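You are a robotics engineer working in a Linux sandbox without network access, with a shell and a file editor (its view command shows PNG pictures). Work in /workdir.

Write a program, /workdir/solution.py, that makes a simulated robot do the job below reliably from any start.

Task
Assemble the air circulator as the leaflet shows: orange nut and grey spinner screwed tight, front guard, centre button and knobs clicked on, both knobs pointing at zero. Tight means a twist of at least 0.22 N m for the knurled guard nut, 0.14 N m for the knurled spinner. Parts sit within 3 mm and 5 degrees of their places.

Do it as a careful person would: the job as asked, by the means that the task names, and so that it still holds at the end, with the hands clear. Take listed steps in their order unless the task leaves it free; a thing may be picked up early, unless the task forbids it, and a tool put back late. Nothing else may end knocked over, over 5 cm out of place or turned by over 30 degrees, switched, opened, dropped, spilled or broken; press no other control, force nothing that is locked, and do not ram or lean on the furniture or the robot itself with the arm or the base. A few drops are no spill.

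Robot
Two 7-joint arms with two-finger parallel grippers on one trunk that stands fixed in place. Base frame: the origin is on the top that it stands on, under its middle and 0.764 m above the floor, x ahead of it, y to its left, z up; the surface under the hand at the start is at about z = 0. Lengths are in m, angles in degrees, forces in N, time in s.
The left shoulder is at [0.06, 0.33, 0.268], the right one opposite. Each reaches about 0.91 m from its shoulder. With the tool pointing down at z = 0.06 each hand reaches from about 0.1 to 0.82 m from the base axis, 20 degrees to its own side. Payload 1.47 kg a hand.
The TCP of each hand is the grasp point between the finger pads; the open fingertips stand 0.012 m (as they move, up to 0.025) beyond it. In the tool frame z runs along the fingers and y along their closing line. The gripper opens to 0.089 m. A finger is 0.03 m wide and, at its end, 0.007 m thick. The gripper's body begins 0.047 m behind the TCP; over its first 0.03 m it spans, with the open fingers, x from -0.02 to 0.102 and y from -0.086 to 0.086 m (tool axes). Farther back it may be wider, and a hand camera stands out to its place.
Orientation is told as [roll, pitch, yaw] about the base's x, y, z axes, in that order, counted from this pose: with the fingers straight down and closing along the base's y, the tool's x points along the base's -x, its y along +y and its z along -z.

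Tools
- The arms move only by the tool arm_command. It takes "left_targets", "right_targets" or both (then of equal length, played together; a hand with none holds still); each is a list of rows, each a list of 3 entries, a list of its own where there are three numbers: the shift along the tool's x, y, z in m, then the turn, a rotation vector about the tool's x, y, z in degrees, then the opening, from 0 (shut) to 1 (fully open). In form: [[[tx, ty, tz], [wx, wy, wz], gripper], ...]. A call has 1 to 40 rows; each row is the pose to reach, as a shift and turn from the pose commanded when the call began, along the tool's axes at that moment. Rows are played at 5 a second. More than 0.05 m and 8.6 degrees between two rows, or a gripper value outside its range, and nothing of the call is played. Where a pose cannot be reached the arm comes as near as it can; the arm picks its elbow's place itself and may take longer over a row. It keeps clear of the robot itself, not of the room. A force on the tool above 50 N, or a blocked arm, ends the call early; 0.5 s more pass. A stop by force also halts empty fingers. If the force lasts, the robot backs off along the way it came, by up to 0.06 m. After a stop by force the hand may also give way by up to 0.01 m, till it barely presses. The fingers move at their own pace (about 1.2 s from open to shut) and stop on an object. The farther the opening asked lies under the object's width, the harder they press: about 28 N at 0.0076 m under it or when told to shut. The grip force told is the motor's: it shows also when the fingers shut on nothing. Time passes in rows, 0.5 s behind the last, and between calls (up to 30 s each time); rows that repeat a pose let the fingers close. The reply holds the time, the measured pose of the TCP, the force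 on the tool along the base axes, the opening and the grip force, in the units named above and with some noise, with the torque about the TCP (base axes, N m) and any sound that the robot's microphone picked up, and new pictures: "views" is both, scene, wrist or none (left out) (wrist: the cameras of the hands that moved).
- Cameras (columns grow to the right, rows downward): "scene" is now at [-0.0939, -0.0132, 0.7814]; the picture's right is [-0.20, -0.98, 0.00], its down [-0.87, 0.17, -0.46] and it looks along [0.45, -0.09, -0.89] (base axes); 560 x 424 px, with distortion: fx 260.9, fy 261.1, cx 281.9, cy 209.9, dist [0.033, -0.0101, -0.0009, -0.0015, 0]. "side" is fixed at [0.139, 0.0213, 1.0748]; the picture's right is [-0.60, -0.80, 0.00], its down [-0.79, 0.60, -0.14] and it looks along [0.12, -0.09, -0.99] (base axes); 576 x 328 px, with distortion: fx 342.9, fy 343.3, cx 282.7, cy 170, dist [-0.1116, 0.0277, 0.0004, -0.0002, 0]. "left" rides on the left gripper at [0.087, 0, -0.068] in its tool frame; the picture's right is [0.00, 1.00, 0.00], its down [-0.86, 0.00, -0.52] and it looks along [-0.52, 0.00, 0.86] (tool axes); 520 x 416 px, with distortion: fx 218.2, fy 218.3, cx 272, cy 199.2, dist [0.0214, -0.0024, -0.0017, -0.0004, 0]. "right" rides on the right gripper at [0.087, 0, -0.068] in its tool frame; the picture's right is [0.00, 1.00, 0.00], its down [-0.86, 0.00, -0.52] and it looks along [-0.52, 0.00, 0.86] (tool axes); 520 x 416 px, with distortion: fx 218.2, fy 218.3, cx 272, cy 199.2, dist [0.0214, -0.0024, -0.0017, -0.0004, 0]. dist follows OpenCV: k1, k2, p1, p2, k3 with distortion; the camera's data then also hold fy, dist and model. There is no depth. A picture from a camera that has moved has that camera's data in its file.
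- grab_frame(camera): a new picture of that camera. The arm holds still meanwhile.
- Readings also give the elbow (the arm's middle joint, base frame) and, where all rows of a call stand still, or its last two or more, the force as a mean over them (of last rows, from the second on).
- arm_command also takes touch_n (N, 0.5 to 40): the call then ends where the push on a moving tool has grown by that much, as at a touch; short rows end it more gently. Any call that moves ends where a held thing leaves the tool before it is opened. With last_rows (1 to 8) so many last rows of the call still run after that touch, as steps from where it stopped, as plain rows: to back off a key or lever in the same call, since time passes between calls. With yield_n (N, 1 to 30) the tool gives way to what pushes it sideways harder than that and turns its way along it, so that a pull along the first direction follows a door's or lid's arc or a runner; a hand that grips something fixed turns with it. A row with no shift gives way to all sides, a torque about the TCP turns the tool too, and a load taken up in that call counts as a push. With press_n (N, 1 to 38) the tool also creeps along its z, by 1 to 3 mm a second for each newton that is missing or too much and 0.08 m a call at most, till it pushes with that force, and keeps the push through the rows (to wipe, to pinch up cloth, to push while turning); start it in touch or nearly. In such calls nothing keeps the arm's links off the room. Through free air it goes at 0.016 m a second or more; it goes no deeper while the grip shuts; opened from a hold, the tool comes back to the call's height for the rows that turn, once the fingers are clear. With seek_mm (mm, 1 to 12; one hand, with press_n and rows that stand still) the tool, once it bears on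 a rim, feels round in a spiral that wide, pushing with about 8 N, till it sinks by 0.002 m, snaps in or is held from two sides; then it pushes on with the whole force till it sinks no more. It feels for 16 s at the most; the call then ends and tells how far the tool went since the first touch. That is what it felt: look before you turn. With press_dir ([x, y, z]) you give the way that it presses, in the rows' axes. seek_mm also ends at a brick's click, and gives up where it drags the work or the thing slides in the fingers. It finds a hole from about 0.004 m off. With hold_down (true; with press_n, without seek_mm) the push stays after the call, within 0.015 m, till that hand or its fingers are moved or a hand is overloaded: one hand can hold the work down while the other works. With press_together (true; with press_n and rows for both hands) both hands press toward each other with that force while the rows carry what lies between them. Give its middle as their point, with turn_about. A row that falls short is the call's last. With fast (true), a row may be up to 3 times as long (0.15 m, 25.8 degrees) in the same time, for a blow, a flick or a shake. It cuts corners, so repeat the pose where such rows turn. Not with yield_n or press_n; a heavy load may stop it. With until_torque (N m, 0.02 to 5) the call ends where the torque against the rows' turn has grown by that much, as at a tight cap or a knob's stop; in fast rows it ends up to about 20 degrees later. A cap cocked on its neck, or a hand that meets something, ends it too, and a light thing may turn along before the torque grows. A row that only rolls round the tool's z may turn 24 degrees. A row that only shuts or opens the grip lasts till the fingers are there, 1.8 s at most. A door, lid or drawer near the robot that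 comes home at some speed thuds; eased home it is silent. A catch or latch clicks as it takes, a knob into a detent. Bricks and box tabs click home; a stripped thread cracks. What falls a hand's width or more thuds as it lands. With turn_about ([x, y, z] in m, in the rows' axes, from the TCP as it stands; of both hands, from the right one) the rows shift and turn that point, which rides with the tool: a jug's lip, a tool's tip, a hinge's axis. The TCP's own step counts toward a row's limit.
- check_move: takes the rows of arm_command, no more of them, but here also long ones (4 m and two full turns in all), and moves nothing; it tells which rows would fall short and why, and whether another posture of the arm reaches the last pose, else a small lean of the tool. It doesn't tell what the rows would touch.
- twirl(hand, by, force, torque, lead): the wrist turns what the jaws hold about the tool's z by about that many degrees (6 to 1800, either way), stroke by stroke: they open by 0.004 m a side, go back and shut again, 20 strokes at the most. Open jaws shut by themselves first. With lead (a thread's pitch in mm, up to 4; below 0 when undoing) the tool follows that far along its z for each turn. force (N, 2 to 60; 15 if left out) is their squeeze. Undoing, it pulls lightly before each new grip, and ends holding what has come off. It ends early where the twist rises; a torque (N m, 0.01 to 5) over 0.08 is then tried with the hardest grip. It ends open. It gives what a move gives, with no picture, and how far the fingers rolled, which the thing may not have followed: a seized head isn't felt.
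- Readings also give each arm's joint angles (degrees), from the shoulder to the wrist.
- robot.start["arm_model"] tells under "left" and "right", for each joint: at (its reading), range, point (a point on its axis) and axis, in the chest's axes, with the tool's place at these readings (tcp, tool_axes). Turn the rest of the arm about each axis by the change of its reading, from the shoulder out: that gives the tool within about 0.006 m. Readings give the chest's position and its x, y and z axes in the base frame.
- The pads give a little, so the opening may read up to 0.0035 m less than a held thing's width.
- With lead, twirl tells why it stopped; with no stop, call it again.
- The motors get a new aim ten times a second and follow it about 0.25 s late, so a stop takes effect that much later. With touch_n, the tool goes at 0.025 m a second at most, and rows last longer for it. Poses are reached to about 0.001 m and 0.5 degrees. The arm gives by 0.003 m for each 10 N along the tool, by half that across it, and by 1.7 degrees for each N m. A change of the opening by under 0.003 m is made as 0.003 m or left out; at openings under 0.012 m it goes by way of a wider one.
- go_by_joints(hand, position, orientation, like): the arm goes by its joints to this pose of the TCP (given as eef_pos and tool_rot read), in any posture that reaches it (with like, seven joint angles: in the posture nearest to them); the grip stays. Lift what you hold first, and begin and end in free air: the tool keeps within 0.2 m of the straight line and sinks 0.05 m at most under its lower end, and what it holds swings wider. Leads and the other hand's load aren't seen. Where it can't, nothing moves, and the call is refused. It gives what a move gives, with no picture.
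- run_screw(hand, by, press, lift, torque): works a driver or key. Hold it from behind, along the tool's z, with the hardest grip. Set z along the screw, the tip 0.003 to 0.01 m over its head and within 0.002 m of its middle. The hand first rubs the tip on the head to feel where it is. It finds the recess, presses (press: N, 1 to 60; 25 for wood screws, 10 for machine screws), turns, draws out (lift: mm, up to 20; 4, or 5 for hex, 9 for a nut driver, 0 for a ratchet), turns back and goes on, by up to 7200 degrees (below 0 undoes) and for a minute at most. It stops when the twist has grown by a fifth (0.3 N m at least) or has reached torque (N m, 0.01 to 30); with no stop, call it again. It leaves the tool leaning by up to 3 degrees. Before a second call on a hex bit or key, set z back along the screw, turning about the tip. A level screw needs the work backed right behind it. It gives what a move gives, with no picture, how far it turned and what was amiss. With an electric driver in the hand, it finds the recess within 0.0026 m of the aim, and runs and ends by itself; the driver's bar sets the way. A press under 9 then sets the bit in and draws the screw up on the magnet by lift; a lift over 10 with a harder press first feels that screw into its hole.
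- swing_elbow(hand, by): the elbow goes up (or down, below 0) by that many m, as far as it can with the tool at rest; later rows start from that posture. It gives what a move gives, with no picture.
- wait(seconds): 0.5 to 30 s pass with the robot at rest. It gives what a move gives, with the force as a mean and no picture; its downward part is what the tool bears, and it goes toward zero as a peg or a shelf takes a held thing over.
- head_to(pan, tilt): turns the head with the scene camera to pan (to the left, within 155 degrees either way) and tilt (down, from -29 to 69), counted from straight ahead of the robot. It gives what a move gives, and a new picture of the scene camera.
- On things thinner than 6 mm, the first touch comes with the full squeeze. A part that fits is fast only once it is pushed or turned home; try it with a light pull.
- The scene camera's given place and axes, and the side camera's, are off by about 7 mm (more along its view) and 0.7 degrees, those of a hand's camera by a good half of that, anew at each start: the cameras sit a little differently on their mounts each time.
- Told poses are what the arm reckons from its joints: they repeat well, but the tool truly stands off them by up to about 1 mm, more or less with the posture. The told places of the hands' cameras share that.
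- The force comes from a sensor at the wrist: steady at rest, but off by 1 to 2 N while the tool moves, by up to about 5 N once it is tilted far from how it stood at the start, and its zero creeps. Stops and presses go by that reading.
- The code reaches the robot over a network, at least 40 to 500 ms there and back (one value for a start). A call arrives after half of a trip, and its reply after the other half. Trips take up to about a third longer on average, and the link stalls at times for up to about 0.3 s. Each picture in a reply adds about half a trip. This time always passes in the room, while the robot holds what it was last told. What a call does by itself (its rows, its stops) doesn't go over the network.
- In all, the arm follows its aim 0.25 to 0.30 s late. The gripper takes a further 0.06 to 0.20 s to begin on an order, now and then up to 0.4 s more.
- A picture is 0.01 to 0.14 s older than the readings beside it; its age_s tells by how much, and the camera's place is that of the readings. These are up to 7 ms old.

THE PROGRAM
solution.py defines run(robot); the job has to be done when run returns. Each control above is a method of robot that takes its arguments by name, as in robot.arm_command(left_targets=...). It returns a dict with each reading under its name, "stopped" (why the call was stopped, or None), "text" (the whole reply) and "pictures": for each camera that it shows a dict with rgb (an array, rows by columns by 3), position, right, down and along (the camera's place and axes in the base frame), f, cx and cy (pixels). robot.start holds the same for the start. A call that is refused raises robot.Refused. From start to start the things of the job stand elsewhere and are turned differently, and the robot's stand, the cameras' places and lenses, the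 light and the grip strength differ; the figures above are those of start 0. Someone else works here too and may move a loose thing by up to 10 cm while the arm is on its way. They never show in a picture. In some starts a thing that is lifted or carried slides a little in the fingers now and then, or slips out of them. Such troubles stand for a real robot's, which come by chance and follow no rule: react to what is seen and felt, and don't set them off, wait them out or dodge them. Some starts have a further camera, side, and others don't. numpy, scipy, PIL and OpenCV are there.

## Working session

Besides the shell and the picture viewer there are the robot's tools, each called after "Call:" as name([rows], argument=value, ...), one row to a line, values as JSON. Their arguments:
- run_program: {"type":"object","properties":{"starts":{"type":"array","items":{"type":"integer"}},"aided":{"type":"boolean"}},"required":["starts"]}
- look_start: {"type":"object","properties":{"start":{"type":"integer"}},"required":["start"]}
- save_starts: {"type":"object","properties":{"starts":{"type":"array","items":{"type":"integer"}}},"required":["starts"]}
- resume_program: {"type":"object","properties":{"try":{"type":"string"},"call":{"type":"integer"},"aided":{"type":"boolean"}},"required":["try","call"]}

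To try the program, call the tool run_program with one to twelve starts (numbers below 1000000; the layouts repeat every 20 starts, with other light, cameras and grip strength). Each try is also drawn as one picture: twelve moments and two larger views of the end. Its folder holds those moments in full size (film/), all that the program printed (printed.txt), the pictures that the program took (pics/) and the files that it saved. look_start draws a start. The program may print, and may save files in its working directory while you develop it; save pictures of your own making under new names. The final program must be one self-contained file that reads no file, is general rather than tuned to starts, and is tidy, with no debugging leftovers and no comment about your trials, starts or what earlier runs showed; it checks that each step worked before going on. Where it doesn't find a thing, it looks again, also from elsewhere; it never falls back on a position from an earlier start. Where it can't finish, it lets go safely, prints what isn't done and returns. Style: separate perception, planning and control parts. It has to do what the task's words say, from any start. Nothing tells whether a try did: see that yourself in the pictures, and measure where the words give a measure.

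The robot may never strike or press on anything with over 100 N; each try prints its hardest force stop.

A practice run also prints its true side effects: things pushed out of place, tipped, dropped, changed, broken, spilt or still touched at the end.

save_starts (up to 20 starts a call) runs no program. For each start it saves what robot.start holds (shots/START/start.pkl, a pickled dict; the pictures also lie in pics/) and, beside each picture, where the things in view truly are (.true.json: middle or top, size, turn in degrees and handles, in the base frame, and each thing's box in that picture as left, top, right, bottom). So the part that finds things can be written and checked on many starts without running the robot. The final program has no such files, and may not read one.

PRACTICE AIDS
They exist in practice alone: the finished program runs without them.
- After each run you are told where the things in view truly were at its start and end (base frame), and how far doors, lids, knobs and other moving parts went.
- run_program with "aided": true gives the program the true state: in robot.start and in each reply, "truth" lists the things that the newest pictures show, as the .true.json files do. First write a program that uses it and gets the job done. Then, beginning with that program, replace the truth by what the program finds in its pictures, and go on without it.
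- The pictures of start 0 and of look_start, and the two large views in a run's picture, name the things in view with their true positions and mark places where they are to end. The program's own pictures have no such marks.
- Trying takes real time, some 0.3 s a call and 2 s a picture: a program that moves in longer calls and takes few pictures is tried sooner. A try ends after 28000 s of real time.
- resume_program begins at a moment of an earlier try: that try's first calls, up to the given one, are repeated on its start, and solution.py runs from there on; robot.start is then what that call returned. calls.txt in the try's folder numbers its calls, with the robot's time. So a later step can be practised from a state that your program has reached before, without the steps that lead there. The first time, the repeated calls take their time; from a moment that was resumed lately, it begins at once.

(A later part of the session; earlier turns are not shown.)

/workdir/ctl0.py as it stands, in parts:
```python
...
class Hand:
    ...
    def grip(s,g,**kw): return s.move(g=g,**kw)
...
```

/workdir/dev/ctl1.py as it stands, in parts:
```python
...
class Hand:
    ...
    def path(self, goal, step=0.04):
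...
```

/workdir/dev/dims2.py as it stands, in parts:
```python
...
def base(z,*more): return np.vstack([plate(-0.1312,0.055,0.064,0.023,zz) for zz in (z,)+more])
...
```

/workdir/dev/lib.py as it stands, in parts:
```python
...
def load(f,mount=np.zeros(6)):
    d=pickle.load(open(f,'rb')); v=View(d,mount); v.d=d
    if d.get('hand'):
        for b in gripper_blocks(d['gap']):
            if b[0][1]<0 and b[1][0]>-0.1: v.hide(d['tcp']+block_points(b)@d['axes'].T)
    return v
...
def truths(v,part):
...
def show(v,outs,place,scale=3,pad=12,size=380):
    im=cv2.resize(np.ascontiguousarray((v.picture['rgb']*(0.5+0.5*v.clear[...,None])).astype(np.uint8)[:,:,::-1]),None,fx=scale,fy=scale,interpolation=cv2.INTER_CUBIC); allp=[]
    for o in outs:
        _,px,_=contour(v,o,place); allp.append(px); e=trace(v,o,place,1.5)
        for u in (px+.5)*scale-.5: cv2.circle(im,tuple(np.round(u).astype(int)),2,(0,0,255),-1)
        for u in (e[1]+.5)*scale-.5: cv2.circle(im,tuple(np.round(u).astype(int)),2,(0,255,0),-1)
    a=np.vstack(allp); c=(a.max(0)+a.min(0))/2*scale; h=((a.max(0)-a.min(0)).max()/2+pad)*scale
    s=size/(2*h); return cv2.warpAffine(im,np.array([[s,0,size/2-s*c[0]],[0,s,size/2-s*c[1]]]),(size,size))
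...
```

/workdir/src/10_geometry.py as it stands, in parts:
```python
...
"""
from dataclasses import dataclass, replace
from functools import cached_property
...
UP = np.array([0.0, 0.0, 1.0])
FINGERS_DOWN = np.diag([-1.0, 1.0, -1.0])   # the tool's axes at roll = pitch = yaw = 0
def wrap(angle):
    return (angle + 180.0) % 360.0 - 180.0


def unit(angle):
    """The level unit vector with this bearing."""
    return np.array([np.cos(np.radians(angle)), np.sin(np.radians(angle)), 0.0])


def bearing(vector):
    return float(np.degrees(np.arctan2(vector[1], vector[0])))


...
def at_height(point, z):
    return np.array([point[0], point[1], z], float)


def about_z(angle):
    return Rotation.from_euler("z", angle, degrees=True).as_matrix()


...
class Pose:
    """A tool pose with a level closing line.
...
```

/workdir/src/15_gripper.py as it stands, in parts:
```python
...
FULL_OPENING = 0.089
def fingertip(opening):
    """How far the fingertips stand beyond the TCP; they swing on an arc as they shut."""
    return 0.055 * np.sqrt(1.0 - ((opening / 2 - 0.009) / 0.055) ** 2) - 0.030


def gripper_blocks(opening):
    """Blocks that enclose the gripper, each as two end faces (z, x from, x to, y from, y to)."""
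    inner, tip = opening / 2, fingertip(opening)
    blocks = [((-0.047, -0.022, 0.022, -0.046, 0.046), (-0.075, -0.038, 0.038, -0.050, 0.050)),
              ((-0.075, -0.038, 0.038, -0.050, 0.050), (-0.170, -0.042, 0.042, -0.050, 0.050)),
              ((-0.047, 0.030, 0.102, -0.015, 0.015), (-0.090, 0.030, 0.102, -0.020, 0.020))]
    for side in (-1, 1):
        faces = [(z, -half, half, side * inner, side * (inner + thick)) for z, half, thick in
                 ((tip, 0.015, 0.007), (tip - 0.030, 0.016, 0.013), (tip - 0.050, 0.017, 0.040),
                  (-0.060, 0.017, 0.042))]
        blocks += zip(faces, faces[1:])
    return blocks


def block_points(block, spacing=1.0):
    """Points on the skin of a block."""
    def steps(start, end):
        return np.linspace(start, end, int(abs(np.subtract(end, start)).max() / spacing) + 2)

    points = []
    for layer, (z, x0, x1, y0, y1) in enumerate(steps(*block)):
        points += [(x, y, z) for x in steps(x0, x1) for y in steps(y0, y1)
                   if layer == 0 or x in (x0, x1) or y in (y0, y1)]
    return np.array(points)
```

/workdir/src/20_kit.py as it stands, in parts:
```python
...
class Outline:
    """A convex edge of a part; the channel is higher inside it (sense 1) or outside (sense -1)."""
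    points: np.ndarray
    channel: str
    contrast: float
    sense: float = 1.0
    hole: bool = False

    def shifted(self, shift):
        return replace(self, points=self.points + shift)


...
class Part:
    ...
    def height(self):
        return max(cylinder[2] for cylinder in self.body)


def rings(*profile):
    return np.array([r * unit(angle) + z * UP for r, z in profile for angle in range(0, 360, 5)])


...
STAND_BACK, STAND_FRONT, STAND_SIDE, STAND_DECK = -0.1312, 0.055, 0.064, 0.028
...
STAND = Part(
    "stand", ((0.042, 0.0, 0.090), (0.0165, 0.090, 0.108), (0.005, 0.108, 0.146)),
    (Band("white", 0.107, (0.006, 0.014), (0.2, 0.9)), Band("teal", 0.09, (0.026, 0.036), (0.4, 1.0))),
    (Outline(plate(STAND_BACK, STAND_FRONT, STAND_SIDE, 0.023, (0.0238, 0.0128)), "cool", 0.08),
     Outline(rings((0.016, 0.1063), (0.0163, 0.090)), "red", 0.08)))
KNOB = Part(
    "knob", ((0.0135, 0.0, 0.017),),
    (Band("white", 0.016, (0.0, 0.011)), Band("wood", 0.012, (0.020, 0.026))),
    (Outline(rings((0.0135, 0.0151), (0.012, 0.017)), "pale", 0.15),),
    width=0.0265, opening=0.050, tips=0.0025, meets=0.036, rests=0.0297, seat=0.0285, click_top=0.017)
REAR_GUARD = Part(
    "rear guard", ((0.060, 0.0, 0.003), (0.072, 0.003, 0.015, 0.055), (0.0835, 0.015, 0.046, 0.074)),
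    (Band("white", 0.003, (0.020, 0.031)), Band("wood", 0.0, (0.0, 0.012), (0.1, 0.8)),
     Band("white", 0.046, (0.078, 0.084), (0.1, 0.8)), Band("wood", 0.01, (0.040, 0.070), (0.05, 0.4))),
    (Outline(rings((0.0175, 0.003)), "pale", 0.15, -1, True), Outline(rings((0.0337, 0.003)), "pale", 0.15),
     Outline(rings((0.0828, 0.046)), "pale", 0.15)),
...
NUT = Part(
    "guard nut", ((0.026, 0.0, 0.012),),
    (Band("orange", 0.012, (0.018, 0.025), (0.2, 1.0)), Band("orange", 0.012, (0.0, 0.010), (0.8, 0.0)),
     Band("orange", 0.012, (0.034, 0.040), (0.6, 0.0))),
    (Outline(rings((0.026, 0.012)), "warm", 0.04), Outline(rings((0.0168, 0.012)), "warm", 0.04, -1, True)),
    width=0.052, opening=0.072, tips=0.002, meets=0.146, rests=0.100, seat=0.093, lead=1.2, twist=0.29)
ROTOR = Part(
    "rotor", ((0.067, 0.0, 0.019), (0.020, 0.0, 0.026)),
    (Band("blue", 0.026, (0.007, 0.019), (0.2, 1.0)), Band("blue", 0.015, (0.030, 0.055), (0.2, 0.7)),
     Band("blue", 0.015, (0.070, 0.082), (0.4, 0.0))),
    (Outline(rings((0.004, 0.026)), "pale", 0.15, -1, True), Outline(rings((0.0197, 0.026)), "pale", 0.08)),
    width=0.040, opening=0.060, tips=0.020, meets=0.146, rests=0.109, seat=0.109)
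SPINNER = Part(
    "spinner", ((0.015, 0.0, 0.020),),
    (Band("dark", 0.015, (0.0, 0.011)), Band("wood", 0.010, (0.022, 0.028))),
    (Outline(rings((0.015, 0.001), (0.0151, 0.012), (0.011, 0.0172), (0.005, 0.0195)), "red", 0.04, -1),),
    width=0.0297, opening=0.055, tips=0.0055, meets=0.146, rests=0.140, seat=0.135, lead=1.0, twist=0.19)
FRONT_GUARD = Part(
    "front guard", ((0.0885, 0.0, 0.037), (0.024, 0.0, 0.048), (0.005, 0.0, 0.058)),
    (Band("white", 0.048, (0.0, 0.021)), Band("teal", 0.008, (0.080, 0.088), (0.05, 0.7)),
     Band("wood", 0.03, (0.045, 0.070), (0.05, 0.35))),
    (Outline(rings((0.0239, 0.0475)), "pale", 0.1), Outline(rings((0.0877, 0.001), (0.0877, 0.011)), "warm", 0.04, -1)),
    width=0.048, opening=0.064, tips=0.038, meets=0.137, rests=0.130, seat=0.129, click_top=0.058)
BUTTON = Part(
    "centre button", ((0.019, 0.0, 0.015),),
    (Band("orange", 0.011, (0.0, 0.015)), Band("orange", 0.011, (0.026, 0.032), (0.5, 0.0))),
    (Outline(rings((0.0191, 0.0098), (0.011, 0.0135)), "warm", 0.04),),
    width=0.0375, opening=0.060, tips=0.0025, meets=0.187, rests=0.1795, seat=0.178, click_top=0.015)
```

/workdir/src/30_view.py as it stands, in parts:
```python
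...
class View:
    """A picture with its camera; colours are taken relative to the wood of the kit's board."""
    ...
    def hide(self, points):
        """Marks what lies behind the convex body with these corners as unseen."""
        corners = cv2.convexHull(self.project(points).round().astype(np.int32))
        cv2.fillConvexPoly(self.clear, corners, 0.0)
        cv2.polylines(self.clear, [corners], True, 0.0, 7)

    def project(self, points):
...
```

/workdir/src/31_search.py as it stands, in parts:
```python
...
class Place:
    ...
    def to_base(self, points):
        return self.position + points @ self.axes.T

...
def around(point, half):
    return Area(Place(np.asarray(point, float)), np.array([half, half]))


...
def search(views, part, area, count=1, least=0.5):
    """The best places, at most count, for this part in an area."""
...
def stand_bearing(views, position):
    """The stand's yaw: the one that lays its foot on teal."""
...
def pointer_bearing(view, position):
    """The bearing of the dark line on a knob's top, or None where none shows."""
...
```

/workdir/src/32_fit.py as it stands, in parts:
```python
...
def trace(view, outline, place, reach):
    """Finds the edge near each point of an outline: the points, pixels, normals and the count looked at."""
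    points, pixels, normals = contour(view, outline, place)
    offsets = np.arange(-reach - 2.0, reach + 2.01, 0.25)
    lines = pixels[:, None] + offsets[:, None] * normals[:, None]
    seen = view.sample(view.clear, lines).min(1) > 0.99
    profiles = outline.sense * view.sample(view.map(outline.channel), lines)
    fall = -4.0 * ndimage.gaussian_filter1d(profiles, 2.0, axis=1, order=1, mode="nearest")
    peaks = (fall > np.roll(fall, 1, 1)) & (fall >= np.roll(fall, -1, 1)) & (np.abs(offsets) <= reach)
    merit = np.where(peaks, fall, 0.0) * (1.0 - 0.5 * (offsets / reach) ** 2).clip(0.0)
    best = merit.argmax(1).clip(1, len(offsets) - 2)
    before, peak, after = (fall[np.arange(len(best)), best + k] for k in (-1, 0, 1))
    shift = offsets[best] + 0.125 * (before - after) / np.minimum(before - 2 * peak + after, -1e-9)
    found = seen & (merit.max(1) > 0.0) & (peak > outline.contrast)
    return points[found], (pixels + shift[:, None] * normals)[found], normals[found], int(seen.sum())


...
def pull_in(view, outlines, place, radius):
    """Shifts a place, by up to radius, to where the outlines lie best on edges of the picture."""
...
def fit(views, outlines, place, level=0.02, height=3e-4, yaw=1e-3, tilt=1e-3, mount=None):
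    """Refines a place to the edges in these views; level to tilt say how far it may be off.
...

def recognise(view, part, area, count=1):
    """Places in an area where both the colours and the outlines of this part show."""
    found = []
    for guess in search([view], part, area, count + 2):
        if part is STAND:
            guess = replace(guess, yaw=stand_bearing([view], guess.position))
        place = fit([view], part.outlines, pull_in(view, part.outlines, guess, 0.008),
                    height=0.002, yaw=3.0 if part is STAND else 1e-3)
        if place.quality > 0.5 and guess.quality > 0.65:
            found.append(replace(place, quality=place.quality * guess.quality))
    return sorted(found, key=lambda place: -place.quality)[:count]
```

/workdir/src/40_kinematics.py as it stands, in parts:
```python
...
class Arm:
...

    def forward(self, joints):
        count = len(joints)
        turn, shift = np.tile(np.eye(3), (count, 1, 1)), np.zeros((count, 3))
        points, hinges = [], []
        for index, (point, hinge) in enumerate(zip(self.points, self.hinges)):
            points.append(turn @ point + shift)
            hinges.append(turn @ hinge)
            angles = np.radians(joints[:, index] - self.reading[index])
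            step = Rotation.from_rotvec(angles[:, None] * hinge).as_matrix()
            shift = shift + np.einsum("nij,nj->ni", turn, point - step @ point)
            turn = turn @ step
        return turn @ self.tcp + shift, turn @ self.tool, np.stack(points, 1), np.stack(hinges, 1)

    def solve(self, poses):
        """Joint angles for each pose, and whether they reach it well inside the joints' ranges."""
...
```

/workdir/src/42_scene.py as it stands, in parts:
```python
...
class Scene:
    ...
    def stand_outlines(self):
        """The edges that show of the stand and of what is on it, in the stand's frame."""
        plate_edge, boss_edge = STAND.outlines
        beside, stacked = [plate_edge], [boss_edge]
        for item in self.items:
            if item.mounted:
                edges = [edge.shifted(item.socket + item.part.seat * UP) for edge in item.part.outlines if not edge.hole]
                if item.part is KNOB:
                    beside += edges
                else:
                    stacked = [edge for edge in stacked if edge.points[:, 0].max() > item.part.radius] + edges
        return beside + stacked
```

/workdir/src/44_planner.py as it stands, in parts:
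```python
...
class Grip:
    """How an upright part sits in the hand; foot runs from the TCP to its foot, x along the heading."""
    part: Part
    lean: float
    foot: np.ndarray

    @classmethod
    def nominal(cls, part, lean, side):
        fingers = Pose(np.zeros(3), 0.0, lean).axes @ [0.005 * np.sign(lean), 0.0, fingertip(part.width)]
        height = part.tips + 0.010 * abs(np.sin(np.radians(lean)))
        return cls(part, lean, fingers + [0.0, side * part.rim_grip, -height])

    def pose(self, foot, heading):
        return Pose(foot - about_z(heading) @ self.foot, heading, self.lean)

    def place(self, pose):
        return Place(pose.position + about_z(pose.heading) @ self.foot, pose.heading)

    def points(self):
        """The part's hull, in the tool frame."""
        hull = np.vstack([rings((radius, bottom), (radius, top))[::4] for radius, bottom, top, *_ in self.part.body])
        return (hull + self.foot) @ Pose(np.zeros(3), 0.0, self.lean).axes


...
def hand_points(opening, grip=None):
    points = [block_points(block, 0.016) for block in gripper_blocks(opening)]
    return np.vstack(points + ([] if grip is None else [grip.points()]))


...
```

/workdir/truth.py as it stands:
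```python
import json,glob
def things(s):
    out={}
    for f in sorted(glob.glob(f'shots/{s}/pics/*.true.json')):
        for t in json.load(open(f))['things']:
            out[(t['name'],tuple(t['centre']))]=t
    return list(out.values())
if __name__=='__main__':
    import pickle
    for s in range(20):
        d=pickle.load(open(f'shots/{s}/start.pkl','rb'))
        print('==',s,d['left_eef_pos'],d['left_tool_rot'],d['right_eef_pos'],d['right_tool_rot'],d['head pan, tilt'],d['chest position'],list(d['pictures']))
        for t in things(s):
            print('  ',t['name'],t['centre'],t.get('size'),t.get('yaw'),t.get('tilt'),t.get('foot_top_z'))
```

```bash
cd /workdir && cat > src/50_hand.py <<'EOF'


# ---------------------------------------------------------------------------------------------
# Control
# ---------------------------------------------------------------------------------------------

class Trouble(Exception):
    """A step did not work out."""


class Hand:
    """One arm with its gripper and its camera."""

    def __init__(self, robot, arm):
        self.robot, self.arm, self.side = robot, arm, arm.side
        self.reading = robot.start
        self.opening = FULL_OPENING     # as commanded
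        self.grip = None                # how it holds what it holds
        self.mount = np.zeros(6)        # correction of the camera's place
        self.wood = None
        self.sounds = ""

    def read(self, name):
        return np.array(self.reading[f"{self.side}_{name}"])

    @property
    def position(self):
        return self.read("eef_pos")

    @property
    def axes(self):
        return Rotation.from_euler("xyz", self.read("tool_rot"), degrees=True).as_matrix() @ FINGERS_DOWN

    @property
    def pose(self):
        camera_side = self.axes[:, 0]
        return Pose(self.position, bearing(camera_side), float(np.degrees(np.arcsin(-camera_side[2]))))

    @property
    def gap(self):
        return float(self.read("finger_gap"))

    def call(self, tool, may_stop=False, **arguments):
        """Uses one of the robot's tools; tells whether it stopped early, where it may."""
        self.reading = getattr(self.robot, tool)(**arguments)
        self.sounds += " ".join(line for line in self.reading["text"].splitlines() if line.startswith("heard"))
        stopped = self.reading["stopped"]
        if self.grip is not None and (self.gap < 0.5 * self.grip.part.width or "left the tool" in (stopped or "")):
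            lost, self.grip = self.grip.part, None
            raise Trouble(f"the {lost.name} slipped out of the fingers")
        if stopped and not may_stop:
            raise Trouble(f"the {self.side} hand was stopped: {stopped}")
        return bool(stopped)

    def look(self):
        view = View(self.robot.grab_frame(camera=self.side)["pictures"][self.side], self.mount, self.wood)
        self.wood = view.wood
        for faces in finger_blocks(self.gap):
            view.hide(self.position + block_points(faces) @ self.axes.T)
        return view

    def rest(self, seconds=0.5):
        self.call("wait", seconds=seconds)

    def rows(self, goal, step):
        shift = self.axes.T @ (goal.position - self.position)
        turn = Rotation.from_matrix(self.axes.T @ goal.axes).as_rotvec(degrees=True)
        count = int(np.ceil(max(np.linalg.norm(shift) / step, np.linalg.norm(turn) / 8.0, 1.0)))
        return [(share * shift, share * turn) for share in np.arange(1, count + 1) / count]

    def play(self, rows, **options):
        targets = [[list(map(float, shift)), list(map(float, turn)), self.opening / FULL_OPENING]
                   for shift, turn in rows]
        return self.call("arm_command", **{f"{self.side}_targets": targets}, **options)

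    def stay(self, count=1, **options):
        return self.play([(np.zeros(3), np.zeros(3))] * count, **options)

    def open(self, opening):
        self.grip, self.opening = None, min(opening, FULL_OPENING)
        self.stay()

    def shut(self):
        self.opening = 0.0
        self.stay()

    def miss(self, goal):
        """How far the tool is from a pose; a degree counts as a millimetre."""
        turn = Rotation.from_matrix(self.axes.T @ goal.axes).magnitude()
        return max(np.linalg.norm(goal.position - self.position), 0.001 * np.degrees(turn))

    def move(self, goal, within=0.003, step=0.025):
        """Goes straight to a pose, and corrects till it is there."""
        for _ in range(4):
            if self.miss(goal) <= within:
                return
            self.play(self.rows(goal, step)[:40])
        if self.miss(goal) > max(within, 0.004):
            raise Trouble(f"the {self.side} hand cannot get to where it is needed")

    def swing(self, goal):
        """Goes round the arm's base to a pose, by its joints, so that the elbow stays up."""
        for pose in self.arm.path(self.pose, goal, 0.15, 80.0):
            joints, reached = self.arm.solve([pose])
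            orientation = Rotation.from_matrix(pose.axes @ FINGERS_DOWN).as_euler("xyz", degrees=True)
            if reached[0]:
                with suppress(self.robot.Refused):
                    self.call("go_by_joints", hand=self.side, position=pose.position.tolist(),
                              orientation=orientation.tolist(), like=joints[0].tolist())
                    continue
            for between in self.arm.path(self.pose, pose, 0.15, 40.0):
                self.play(self.rows(between, 0.04))

    def feel(self, goal, force=3.0, step=0.002):
        """Goes slowly toward a pose; tells whether it touched something on the way."""
        for _ in range(4):
            rows = self.rows(goal, step)
            if self.play(rows[:40], touch_n=force, may_stop=True):
                return True
            if len(rows) <= 40:
                break
        return False

    def press(self, force, rows=8):
        """Pushes straight down, giving way sideways."""
        self.stay(rows, press_n=force, yield_n=1.0, press_dir=(-self.axes[2]).tolist(), may_stop=True)

    def ease(self):
        """Takes the load off, so that the tool does not spring when the fingers open."""
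        self.press(1.0)

    def twirl(self, angle, lead, torque):
        """Screws on by up to this angle, ending open; tells how far it went and whether the twist rose."""
        self.grip = None
        stopped = self.call("twirl", hand=self.side, by=angle, force=25.0, lead=lead, torque=torque, may_stop=True)
        self.opening = self.gap
        return abs(self.reading["fingers rolled"]), stopped

    def twist(self, readings=3):
        """The torque about the upright that the tool bears, as a mean."""
        torques = []
        for _ in range(readings):
            self.rest()
            torques.append(self.read("moment")[2])
        return float(np.mean(torques))
EOF
python - <<'EOF'
import re
p='/workdir/src/10_geometry.py'; s=open(p).read()
s=s.replace("from dataclasses import","from contextlib import suppress\nfrom dataclasses import"); open(p,'w').write(s)

p='/workdir/src/15_gripper.py'; s=open(p).read()
a=s.index('def gripper_blocks'); b=s.index('def block_points')
s=s[:a]+'''# Blocks that enclose it, each as two end faces (z, x from, x to, y from, y to).
BODY_BLOCKS = [((-0.047, -0.022, 0.022, -0.046, 0.046), (-0.075, -0.038, 0.038, -0.050, 0.050)),
               ((-0.075, -0.038, 0.038, -0.050, 0.050), (-0.170, -0.042, 0.042, -0.050, 0.050)),
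               ((-0.047, 0.030, 0.102, -0.015, 0.015), (-0.090, 0.030, 0.102, -0.020, 0.020))]


def finger_blocks(opening):
    """The blocks of the palm and the fingers, which are those that the hand's camera sees."""
    inner, tip = opening / 2, fingertip(opening)
    blocks = BODY_BLOCKS[:1]
    for side in (-1, 1):
        faces = [(z, -half, half, side * inner, side * (inner + thick)) for z, half, thick in
                 ((tip, 0.015, 0.007), (tip - 0.030, 0.016, 0.013), (tip - 0.050, 0.017, 0.040),
                  (-0.060, 0.017, 0.042))]
        blocks += zip(faces, faces[1:])
    return blocks


'''+s[b:]
open(p,'w').write(s)

p='/workdir/src/44_planner.py'; s=open(p).read()
s=s.replace("for block in gripper_blocks(opening)]","for faces in finger_blocks(opening) + BODY_BLOCKS[1:]]").replace("block_points(block, 0.016)","block_points(faces, 0.016)")
s=s.replace('''    foot: np.ndarray

    @classmethod
    def nominal''','''    foot: np.ndarray
    turn: float = 0.0    # the part's yaw, counted from the heading

    @classmethod
    def between(cls, part, pose, place):
        foot = about_z(-pose.heading) @ (place.position - pose.position)
        return cls(part, pose.lean, foot, wrap(place.yaw - pose.heading))

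    @classmethod
    def nominal''')
s=s.replace("about_z(pose.heading) @ self.foot, pose.heading)","about_z(pose.heading) @ self.foot, pose.heading + self.turn)")
open(p,'w').write(s)

p='/workdir/src/40_kinematics.py'; s=open(p).read()
s=s.replace('''    def forward(self, joints):''','''    def path(self, start, goal, step=0.03, turn=15.0):
        """Poses from start to goal on a way round the arm's base; the wrist stays within its range."""
        first, last = (np.array([self.azimuth(pose.position), self.radius(pose.position), pose.position[2],
                                 self.roll(pose), pose.lean]) for pose in (start, goal))
        swing, reach, rise, roll, lean = last - first
        length = np.linalg.norm([np.radians(swing) * max(first[1], last[1]), reach, rise])
        count = int(np.ceil(max(length / step, np.hypot(swing + roll, lean) / turn, 1.0)))
        return [Pose(self.base + radius * unit(azimuth) + z * UP, azimuth + roll, lean)
                for azimuth, radius, z, roll, lean in np.linspace(first, last, count + 1)[1:]]

    def parking(self):
        azimuth = 80.0 * np.sign(self.base[1])
        return Pose(self.base + 0.36 * unit(azimuth) + 0.42 * UP, azimuth)

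    def forward(self, joints):''')
open(p,'w').write(s)

p='/workdir/src/20_kit.py'; s=open(p).read()
s=s.replace('''    hole: bool = False

''','''    hole: bool = False
    cover: np.ndarray = None    # corners of a body that may hide it

''',1)
open(p,'w').write(s)

p='/workdir/src/32_fit.py'; s=open(p).read()
s=s.replace('''    profiles = outline.sense''','''    if outline.cover is not None:
        cover = cv2.convexHull(view.project(place.to_base(outline.cover)).astype(np.float32))
        seen &= [cv2.pointPolygonTest(cover, pixel.tolist(), True) < -3.0 for pixel in pixels]
    profiles = outline.sense''')
open(p,'w').write(s)

p='/workdir/src/42_scene.py'; s=open(p).read()
a=s.index('        plate_edge, boss_edge')
s=s[:a]+'''        plate_edge, boss_edge = STAND.outlines
        beside, stacked, cover = [plate_edge], [boss_edge], STAND.hull()
        for item in self.items:
            if item.mounted:
                seat = item.socket + item.part.seat * UP
                edges = [edge.shifted(seat) for edge in item.part.outlines if not edge.hole]
                if item.part is KNOB:
                    beside += edges
                else:
                    stacked = [edge for edge in stacked if edge.points[:, 0].max() > item.part.radius] + edges
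                    cover = np.vstack([cover, item.part.hull() + seat])
        cover = cover[cover[:, 2] > STAND_DECK]
        return [replace(edge, cover=cover) for edge in beside] + stacked
'''
open(p,'w').write(s)

p='/workdir/src/20_kit.py'; s=open(p).read()
s=s.replace('''        return max(cylinder[2] for cylinder in self.body)
''','''        return max(cylinder[2] for cylinder in self.body)

    def hull(self):
        return np.vstack([rings((radius, bottom), (radius, top))[::4] for radius, bottom, top, *_ in self.body])
''')
open(p,'w').write(s)
p='/workdir/src/44_planner.py'; s=open(p).read()
s=s.replace('''        hull = np.vstack([rings((radius, bottom), (radius, top))[::4] for radius, bottom, top, *_ in self.part.body])
        return (hull + self.foot)''','''        return (self.part.hull() + self.foot)''')
open(p,'w').write(s)
p='/workdir/dev/lib.py'; s=open(p).read()
s=s.replace('''        for b in gripper_blocks(d['gap']):
            if b[0][1]<0 and b[1][0]>-0.1: v.hide''','''        for b in finger_blocks(d['gap']): v.hide''')
open(p,'w').write(s)
EOF
cat > dev/t_rec.py <<'EOF'
exec(open('dev/lib.py').read())
# calibration and recognition with the present code on the collected data
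for s in (23,26,31,38):
  for side in ('left','right'):
    vs=[load(f'data/{s}/stand_{side}_{k}.pkl') for k in range(6)]
    T=truths(vs[0],STAND)[0]; t0=time.time()
    p=recognise(vs[0],STAND,around(T.position+[0.015,-0.01,0],0.08))
    if not p: print(s,side,'no stand'); continue
    m=np.zeros(6); q=fit(vs,STAND.outlines,p[0],yaw=3.,height=0.001,mount=m)
    print(s,side,'first',(p[0].position-T.position)*1e3,round(p[0].quality,2),'cal',(q.position-T.position)*1e3,round(wrap(q.yaw-T.yaw),1),round(q.quality,2),m[:3]*1e3,np.degrees(m[3:]),round(time.time()-t0,1))
    for part,n in ((KNOB,'knob0'),(KNOB,'knob1'),(REAR_GUARD,'rear'),(NUT,'nut'),(ROTOR,'rotor'),(SPINNER,'spinner'),(FRONT_GUARD,'front'),(BUTTON,'button')):
        out=''
        for kind in ('look','hover'):
            f=f'data/{s}/{n}_{side}_{kind}.pkl'
            if not os.path.exists(f): continue
            v=load(f,m); T=truths(v,part)
            if not T: continue
            T=T[0]; r=recognise(v,part,around(T.position+[0.02,0.03,0],0.12))
            if not r: out+=' NONE'; continue
            out+=f' {(r[0].position-T.position)*1e3} q{r[0].quality:.2f}'
            if part is KNOB:
                b=pointer_bearing(v,r[0].position); out+=' ptr '+('None' if b is None else f'{wrap(b-T.yaw):.1f}')
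        if out: print('     ',n,out)
EOF
OMP_NUM_THREADS=1 python dev/t_rec.py
```

```text
23 left first [ 1.38  2.57 -0.54] 0.7 cal [ 0.59 -0.78 -0.27] 0.0 0.77 [ 0.2  -0.88 -0.6 ] [ 0.35  0.11 -0.23] 0.5
      knob0  [ 0.22 -0.68 -2.22] q0.97 ptr -4.9 [ 0.02 -0.81 -0.87] q0.98 ptr -1.1
      rear  [ 0.1  -0.64  0.54] q1.00 [ 0.52 -0.84 -0.03] q0.99
      rotor  [-0.17 -1.27  0.45] q0.84 [-0.42 -1.94  0.35] q0.92
23 right first [4.04 3.12 3.87] 0.87 cal [0.29 1.33 4.18] -0.5 0.76 [1.24 2.77 0.58] [-0.1   0.21  0.02] 0.4
      knob1  [-0.74  0.33  5.31] q0.96 ptr 0.3 [-0.73  0.81  2.99] q0.99 ptr -2.5
      nut  [ 0.11 -0.4   3.79] q0.96 [ 0.51 -0.04  3.97] q0.83
      spinner  [-0.28 -0.31  3.72] q0.94 [-0.12  0.3   3.35] q0.94
      front  [-0.71  0.09  4.  ] q0.75 [16.58 -3.06  4.06] q0.77
      button  [-1.97  0.32  3.13] q1.00 [-0.69  0.72  3.9 ] q0.76
26 left first [ 3.97  3.53 -2.68] 0.79 cal [ 0.28  1.37 -2.71] -0.6 0.81 [ 1.5  -2.41 -1.24] [0.18 0.17 0.01] 0.4
      knob0  [ 0.19  1.81 -0.89] q0.94 ptr -1.3 [ 0.86  0.92 -3.86] q0.97 ptr -3.7
      rear  [ 0.71  1.88 -2.22] q0.96 [ 1.03  1.66 -2.68] q0.92
      rotor  [-0.23  1.47 -0.55] q0.82 [-0.59  0.77 -3.43] q0.93
26 right first [1.46 1.   2.97] 0.85 cal [-0.09 -0.86  3.2 ] -0.2 0.82 [1.98 2.52 1.49] [ 0.31  0.01 -0.03] 0.4
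      knob1  [-1.54  0.31 -0.74] q0.99 ptr -0.3 [-0.48 -0.3   2.16] q0.96 ptr 0.7
      nut  [-0.07 -0.19  3.42] q1.00 [ 0.01 -0.43  3.11] q0.84
      spinner  [-0.11 -0.25  4.64] q1.00 [ 0.16 -0.26  3.21] q0.91
      front  [ 0.34 -0.25  3.95] q0.79 [-0.   -0.43  3.25] q0.76
      button  [1.77 0.13 5.52] q1.00 [0.9  0.19 2.8 ] q0.66
31 left first [0.8  1.75 4.76] 0.73 cal [ 0.3  -0.81  4.53] 0.1 0.8 [-1.47 -1.51 -0.75] [0.16 0.1  0.  ] 0.4
      knob0  [-0.16 -0.45  6.39] q0.98 ptr -0.2 [-0.34 -1.44  3.95] q0.90 ptr -2.6
      rear  [ 0.16 -0.98  5.33] q0.91 [ 0.21 -1.15  4.33] q0.93
      rotor  [-0.19 -1.54  6.71] q0.82 [-0.45 -2.37  3.98] q0.86
31 right first [-6.19  0.22 -2.55] 0.85 cal [-0.83  0.53 -2.64] 0.2 0.81 [-2.67 -3.67 -1.88] [ 0.13  0.04 -0.01] 0.4
      knob1  [-1.21  1.13 -5.16] q0.90 ptr -0.4 [-2.07  1.49 -4.2 ] q0.96 ptr 1.7
      nut  [-1.15  0.16 -2.72] q1.00 [-0.09 -0.68 -1.14] q0.77
      spinner  [-0.01  0.54 -0.99] q0.97 [-0.89  0.51 -1.48] q0.98
      front  [-0.8   0.11 -2.23] q0.88 [-0.51 -0.21 -2.79] q0.78
      button  [1.5  0.   1.06] q1.00 [-0.22  0.24 -1.52] q0.96
38 left first [-0.3  -2.04  0.69] 0.83 cal [ 0.65 -0.01  0.65] 0.5 0.81 [-0.09 -0.7   0.66] [-0.4  -0.11  0.01] 0.3
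      knob0  [ 0.28  1.41 -2.71] q0.89 ptr -6.8 [ 0.3   0.94 -0.09] q0.97 ptr -1.8
      rear  [0.99 0.6  1.36] q0.97 [1.3  0.53 0.97] q0.96
      rotor  [ 1.56 -0.69  2.45] q0.79 [0.63 0.13 0.51] q0.70
38 right first [-0.35 -0.96 -2.88] 0.91 cal [ 0.98 -1.23 -2.75] 0.0 0.82 [-0.81 -0.17 -1.15] [0.19 0.12 0.09] 0.4
      knob1  [-1.43 -2.08 -8.69] q0.96 ptr -4.7 [-0.52 -1.5  -2.86] q0.99 ptr -2.1
      nut  [ 0.66 -1.66 -2.67] q1.00 [ 0.22 -0.63 -3.41] q0.87
      spinner  [ 0.52 -1.39 -2.02] q0.98 [ 1.07 -1.13 -3.04] q0.96
      front  [ 0.59 -1.24 -2.69] q0.79 [ 0.54 -1.09 -2.81] q0.74
      button  [ 0.41 -1.75 -2.58] q1.00 [ 0.21 -0.34 -3.45] q0.80
```

```bash
cd /workdir && python - <<'EOF'
from truth import things
import pickle
for s in range(20):
    print(s,sorted({t['foot_top_z'][0] for t in things(s) if any(k in t['name'] for k in('knob','guard','rotor','motor','spinner','button'))}),pickle.load(open(f'shots/{s}/start.pkl','rb'))['chest position'],end=' | ')
p='/workdir/src/32_fit.py'; s=open(p).read()
a=s.index('def recognise')
s=s[:a]+'''def recognise(view, part, area, count=1, height=3e-4):
    """Places in an area where both the colours and the outlines of this part show."""
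    found = []
    for guess in search([view], part, area, count + 2, least=0.65):
        if part is STAND:
            guess = replace(guess, yaw=stand_bearing([view], guess.position))
        place = fit([view], part.outlines, pull_in(view, part.outlines, guess, 0.008),
                    height=height, yaw=3.0 if part is STAND else 1e-3)
        if place.quality > 0.5:
            found.append(replace(place, quality=place.quality * guess.quality))
    return sorted(found, key=lambda place: -place.quality)[:count]
'''
open(p,'w').write(s)
p='/workdir/dev/t_rec.py'; s=open(p).read()
s=s.replace("around(T.position+[0.015,-0.01,0],0.08))","around(T.position+[0.015,-0.01,0],0.08),height=0.004)").replace("q=fit(vs,STAND.outlines,p[0],yaw=3.,height=0.001,mount=m)","q=fit(vs,STAND.outlines,replace(p[0],position=at_height(p[0].position,BOARD_TOP)),yaw=3.,mount=m)")
open(p,'w').write(s)
EOF
echo; OMP_NUM_THREADS=1 python dev/t_rec.py
```

```text
0 [0.009] [-0.0001, -0.0001, 0.2679] | 1 [0.009] [-0.0001, 0.0002, 0.2681] | 2 [0.009] [-0.0002, -0.0, 0.268] | 3 [0.009] [-0.0001, -0.0001, 0.2681] | 4 [0.009] [0.0, 0.0, 0.268] | 5 [0.009] [-0.0001, 0.0001, 0.2679] | 6 [0.009] [-0.0, -0.0001, 0.2681] | 7 [0.009] [0.0001, -0.0001, 0.2679] | 8 [0.009] [0.0, 0.0001, 0.2681] | 9 [0.009] [-0.0, 0.0, 0.2679] | 10 [0.009] [0.0, 0.0, 0.2681] | 11 [0.009] [-0.0001, 0.0001, 0.2679] | 12 [0.009] [-0.0, -0.0001, 0.2678] | 13 [0.009] [0.0, -0.0001, 0.2679] | 14 [0.009] [0.0001, 0.0001, 0.268] | 15 [0.009] [0.0002, -0.0001, 0.2679] | 16 [0.009] [0.0002, 0.0001, 0.2679] | 17 [0.009] [0.0, 0.0001, 0.268] | 18 [0.009] [-0.0, 0.0, 0.268] | 19 [0.009] [0.0, -0.0001, 0.268] | 
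23 left first [ 1.38  2.58 -0.55] 0.7 cal [ 0.59 -0.78  0.02] 0.0 0.77 [ 0.2  -0.73 -0.85] [ 0.35  0.11 -0.23] 0.5
      knob0  [ 0.88 -0.74 -0.04] q0.97 ptr -4.6 [ 0.47 -0.83 -0.12] q0.98 ptr -1.1
      rear  [ 0.1  -0.64  0.81] q1.00 [ 0.52 -0.84  0.24] q0.99
      rotor  [-0.15 -1.23  0.21] q0.85 [-0.28 -1.77  0.29] q0.89
23 right first [4.04 3.11 3.88] 0.87 cal [0.29 1.33 0.04] -0.5 0.76 [1.21 0.64 4.12] [-0.1   0.21  0.03] 0.4
      knob1  [-1.44  0.63  1.02] q0.96 ptr 0.3 [-1.29  0.6  -0.48] q0.97 ptr -2.4
      nut  [ 0.1  -0.4  -0.18] q0.94 [ 0.56 -0.06 -0.05] q0.84
      spinner  [-0.28 -0.3  -0.04] q0.94 [-0.37  0.51 -0.15] q0.94
      front  [-0.71  0.08 -0.09] q0.78 [16.59 -3.04 -0.05] q0.79
      button  [-1.97  0.31 -0.61] q1.00 [-0.58  0.61 -0.02] q0.76
26 left first [ 3.97  3.54 -2.7 ] 0.79 cal [ 0.28  1.37 -0.01] -0.6 0.81 [ 1.49 -1.03 -3.56] [0.18 0.17 0.02] 0.4
      knob0  [0.61 1.83 1.43] q0.94 ptr -1.4 [ 1.19  1.43 -0.16] q0.97 ptr -3.3
      rear  [0.72 1.87 0.45] q0.96 [1.04 1.68 0.02] q0.98
      rotor  [-0.19  1.5   1.51] q0.82 [-0.51  0.84 -0.6 ] q0.93
26 right first [1.46 1.   2.98] 0.85 cal [-0.09 -0.86  0.03] -0.2 0.82 [2.02 0.91 4.2 ] [ 0.32  0.   -0.03] 0.4
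      knob1  [-0.24  0.14 -0.08] q0.96 ptr -1.1 [-0.8  -0.27 -0.29] q0.96 ptr 0.7
      nut  [-0.06 -0.18  0.08] q1.00 [-0.   -0.44 -0.01] q0.84
      spinner  [-0.17 -0.32  0.09] q1.00 [ 0.14 -0.24  0.02] q0.91
      front  [ 0.35 -0.27  0.76] q0.81 [-0.02 -0.42  0.08] q0.76
      button  [ 1.06 -0.04  0.11] q1.00 [ 0.8   0.01 -0.04] q0.67
31 left first [0.8  1.74 4.77] 0.73 cal [ 0.31 -0.8  -0.  ] 0.1 0.79 [-1.48 -3.89  3.12] [0.16 0.1  0.  ] 0.4
      knob0  [-0.18 -0.42  1.6 ] q0.98 ptr -0.2 [-0.05 -1.22 -0.05] q0.90 ptr -2.4
      rear  [ 0.16 -1.    0.8 ] q0.93 [ 0.21 -1.13 -0.18] q0.95
      rotor  [-0.21 -1.53  1.92] q0.82 [-0.25 -2.25 -0.21] q0.85
31 right first [-6.19  0.22 -2.58] 0.85 cal [-0.83  0.53 -0.01] 0.2 0.81 [-2.69 -2.32 -4.14] [ 0.13  0.05 -0.01] 0.4
      knob1  [-0.48  0.61 -0.06] q0.95 ptr -0.6 [-1.44  0.99 -1.45] q0.97 ptr 1.7
      nut  [-1.13  0.16 -0.03] q1.00 [-0.2  -0.37  0.55] q0.71
      spinner  [-0.56  0.39  0.02] q1.00 [-0.83  0.53  0.09] q0.98
      front  [-0.79  0.11  0.34] q0.89 [-0.48 -0.2  -0.14] q0.79
      button  [0.2  0.23 0.13] q1.00 [-0.4   0.36  0.14] q0.86
38 left first [-0.29 -2.04  0.71] 0.83 cal [ 0.65 -0.01  0.  ] 0.5 0.81 [-0.09 -1.04  1.22] [-0.4  -0.11  0.01] 0.4
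      knob0  [ 1.52  1.7  -0.05] q0.90 ptr -7.2 [ 0.61  0.99 -0.14] q0.98 ptr -1.6
      rear  [0.99 0.6  0.7 ] q0.97 [1.31 0.53 0.31] q0.97
      rotor  [ 1.15 -0.41  0.08] q0.77 [ 0.55  0.18 -0.02] q0.70
38 right first [-0.35 -0.96 -2.89] 0.91 cal [ 0.98 -1.22  0.  ] 0.0 0.82 [-0.81  1.24 -3.51] [0.19 0.12 0.09] 0.4
      knob1  [ 0.37 -0.79 -0.06] q0.96 ptr -4.4 [ 0.11 -1.   -0.05] q0.97 ptr -2.0
      nut  [ 0.66 -1.68  0.  ] q1.00 [ 0.35 -0.76 -0.38] q0.85
      spinner  [ 0.5  -1.43  0.05] q0.96 [ 0.96 -1.07 -0.06] q0.96
      front  [ 0.59 -1.22  0.04] q0.80 [ 0.54 -1.1  -0.05] q0.76
      button  [ 0.68 -1.35  0.03] q1.00 [ 0.52 -0.53 -0.15] q0.79
```

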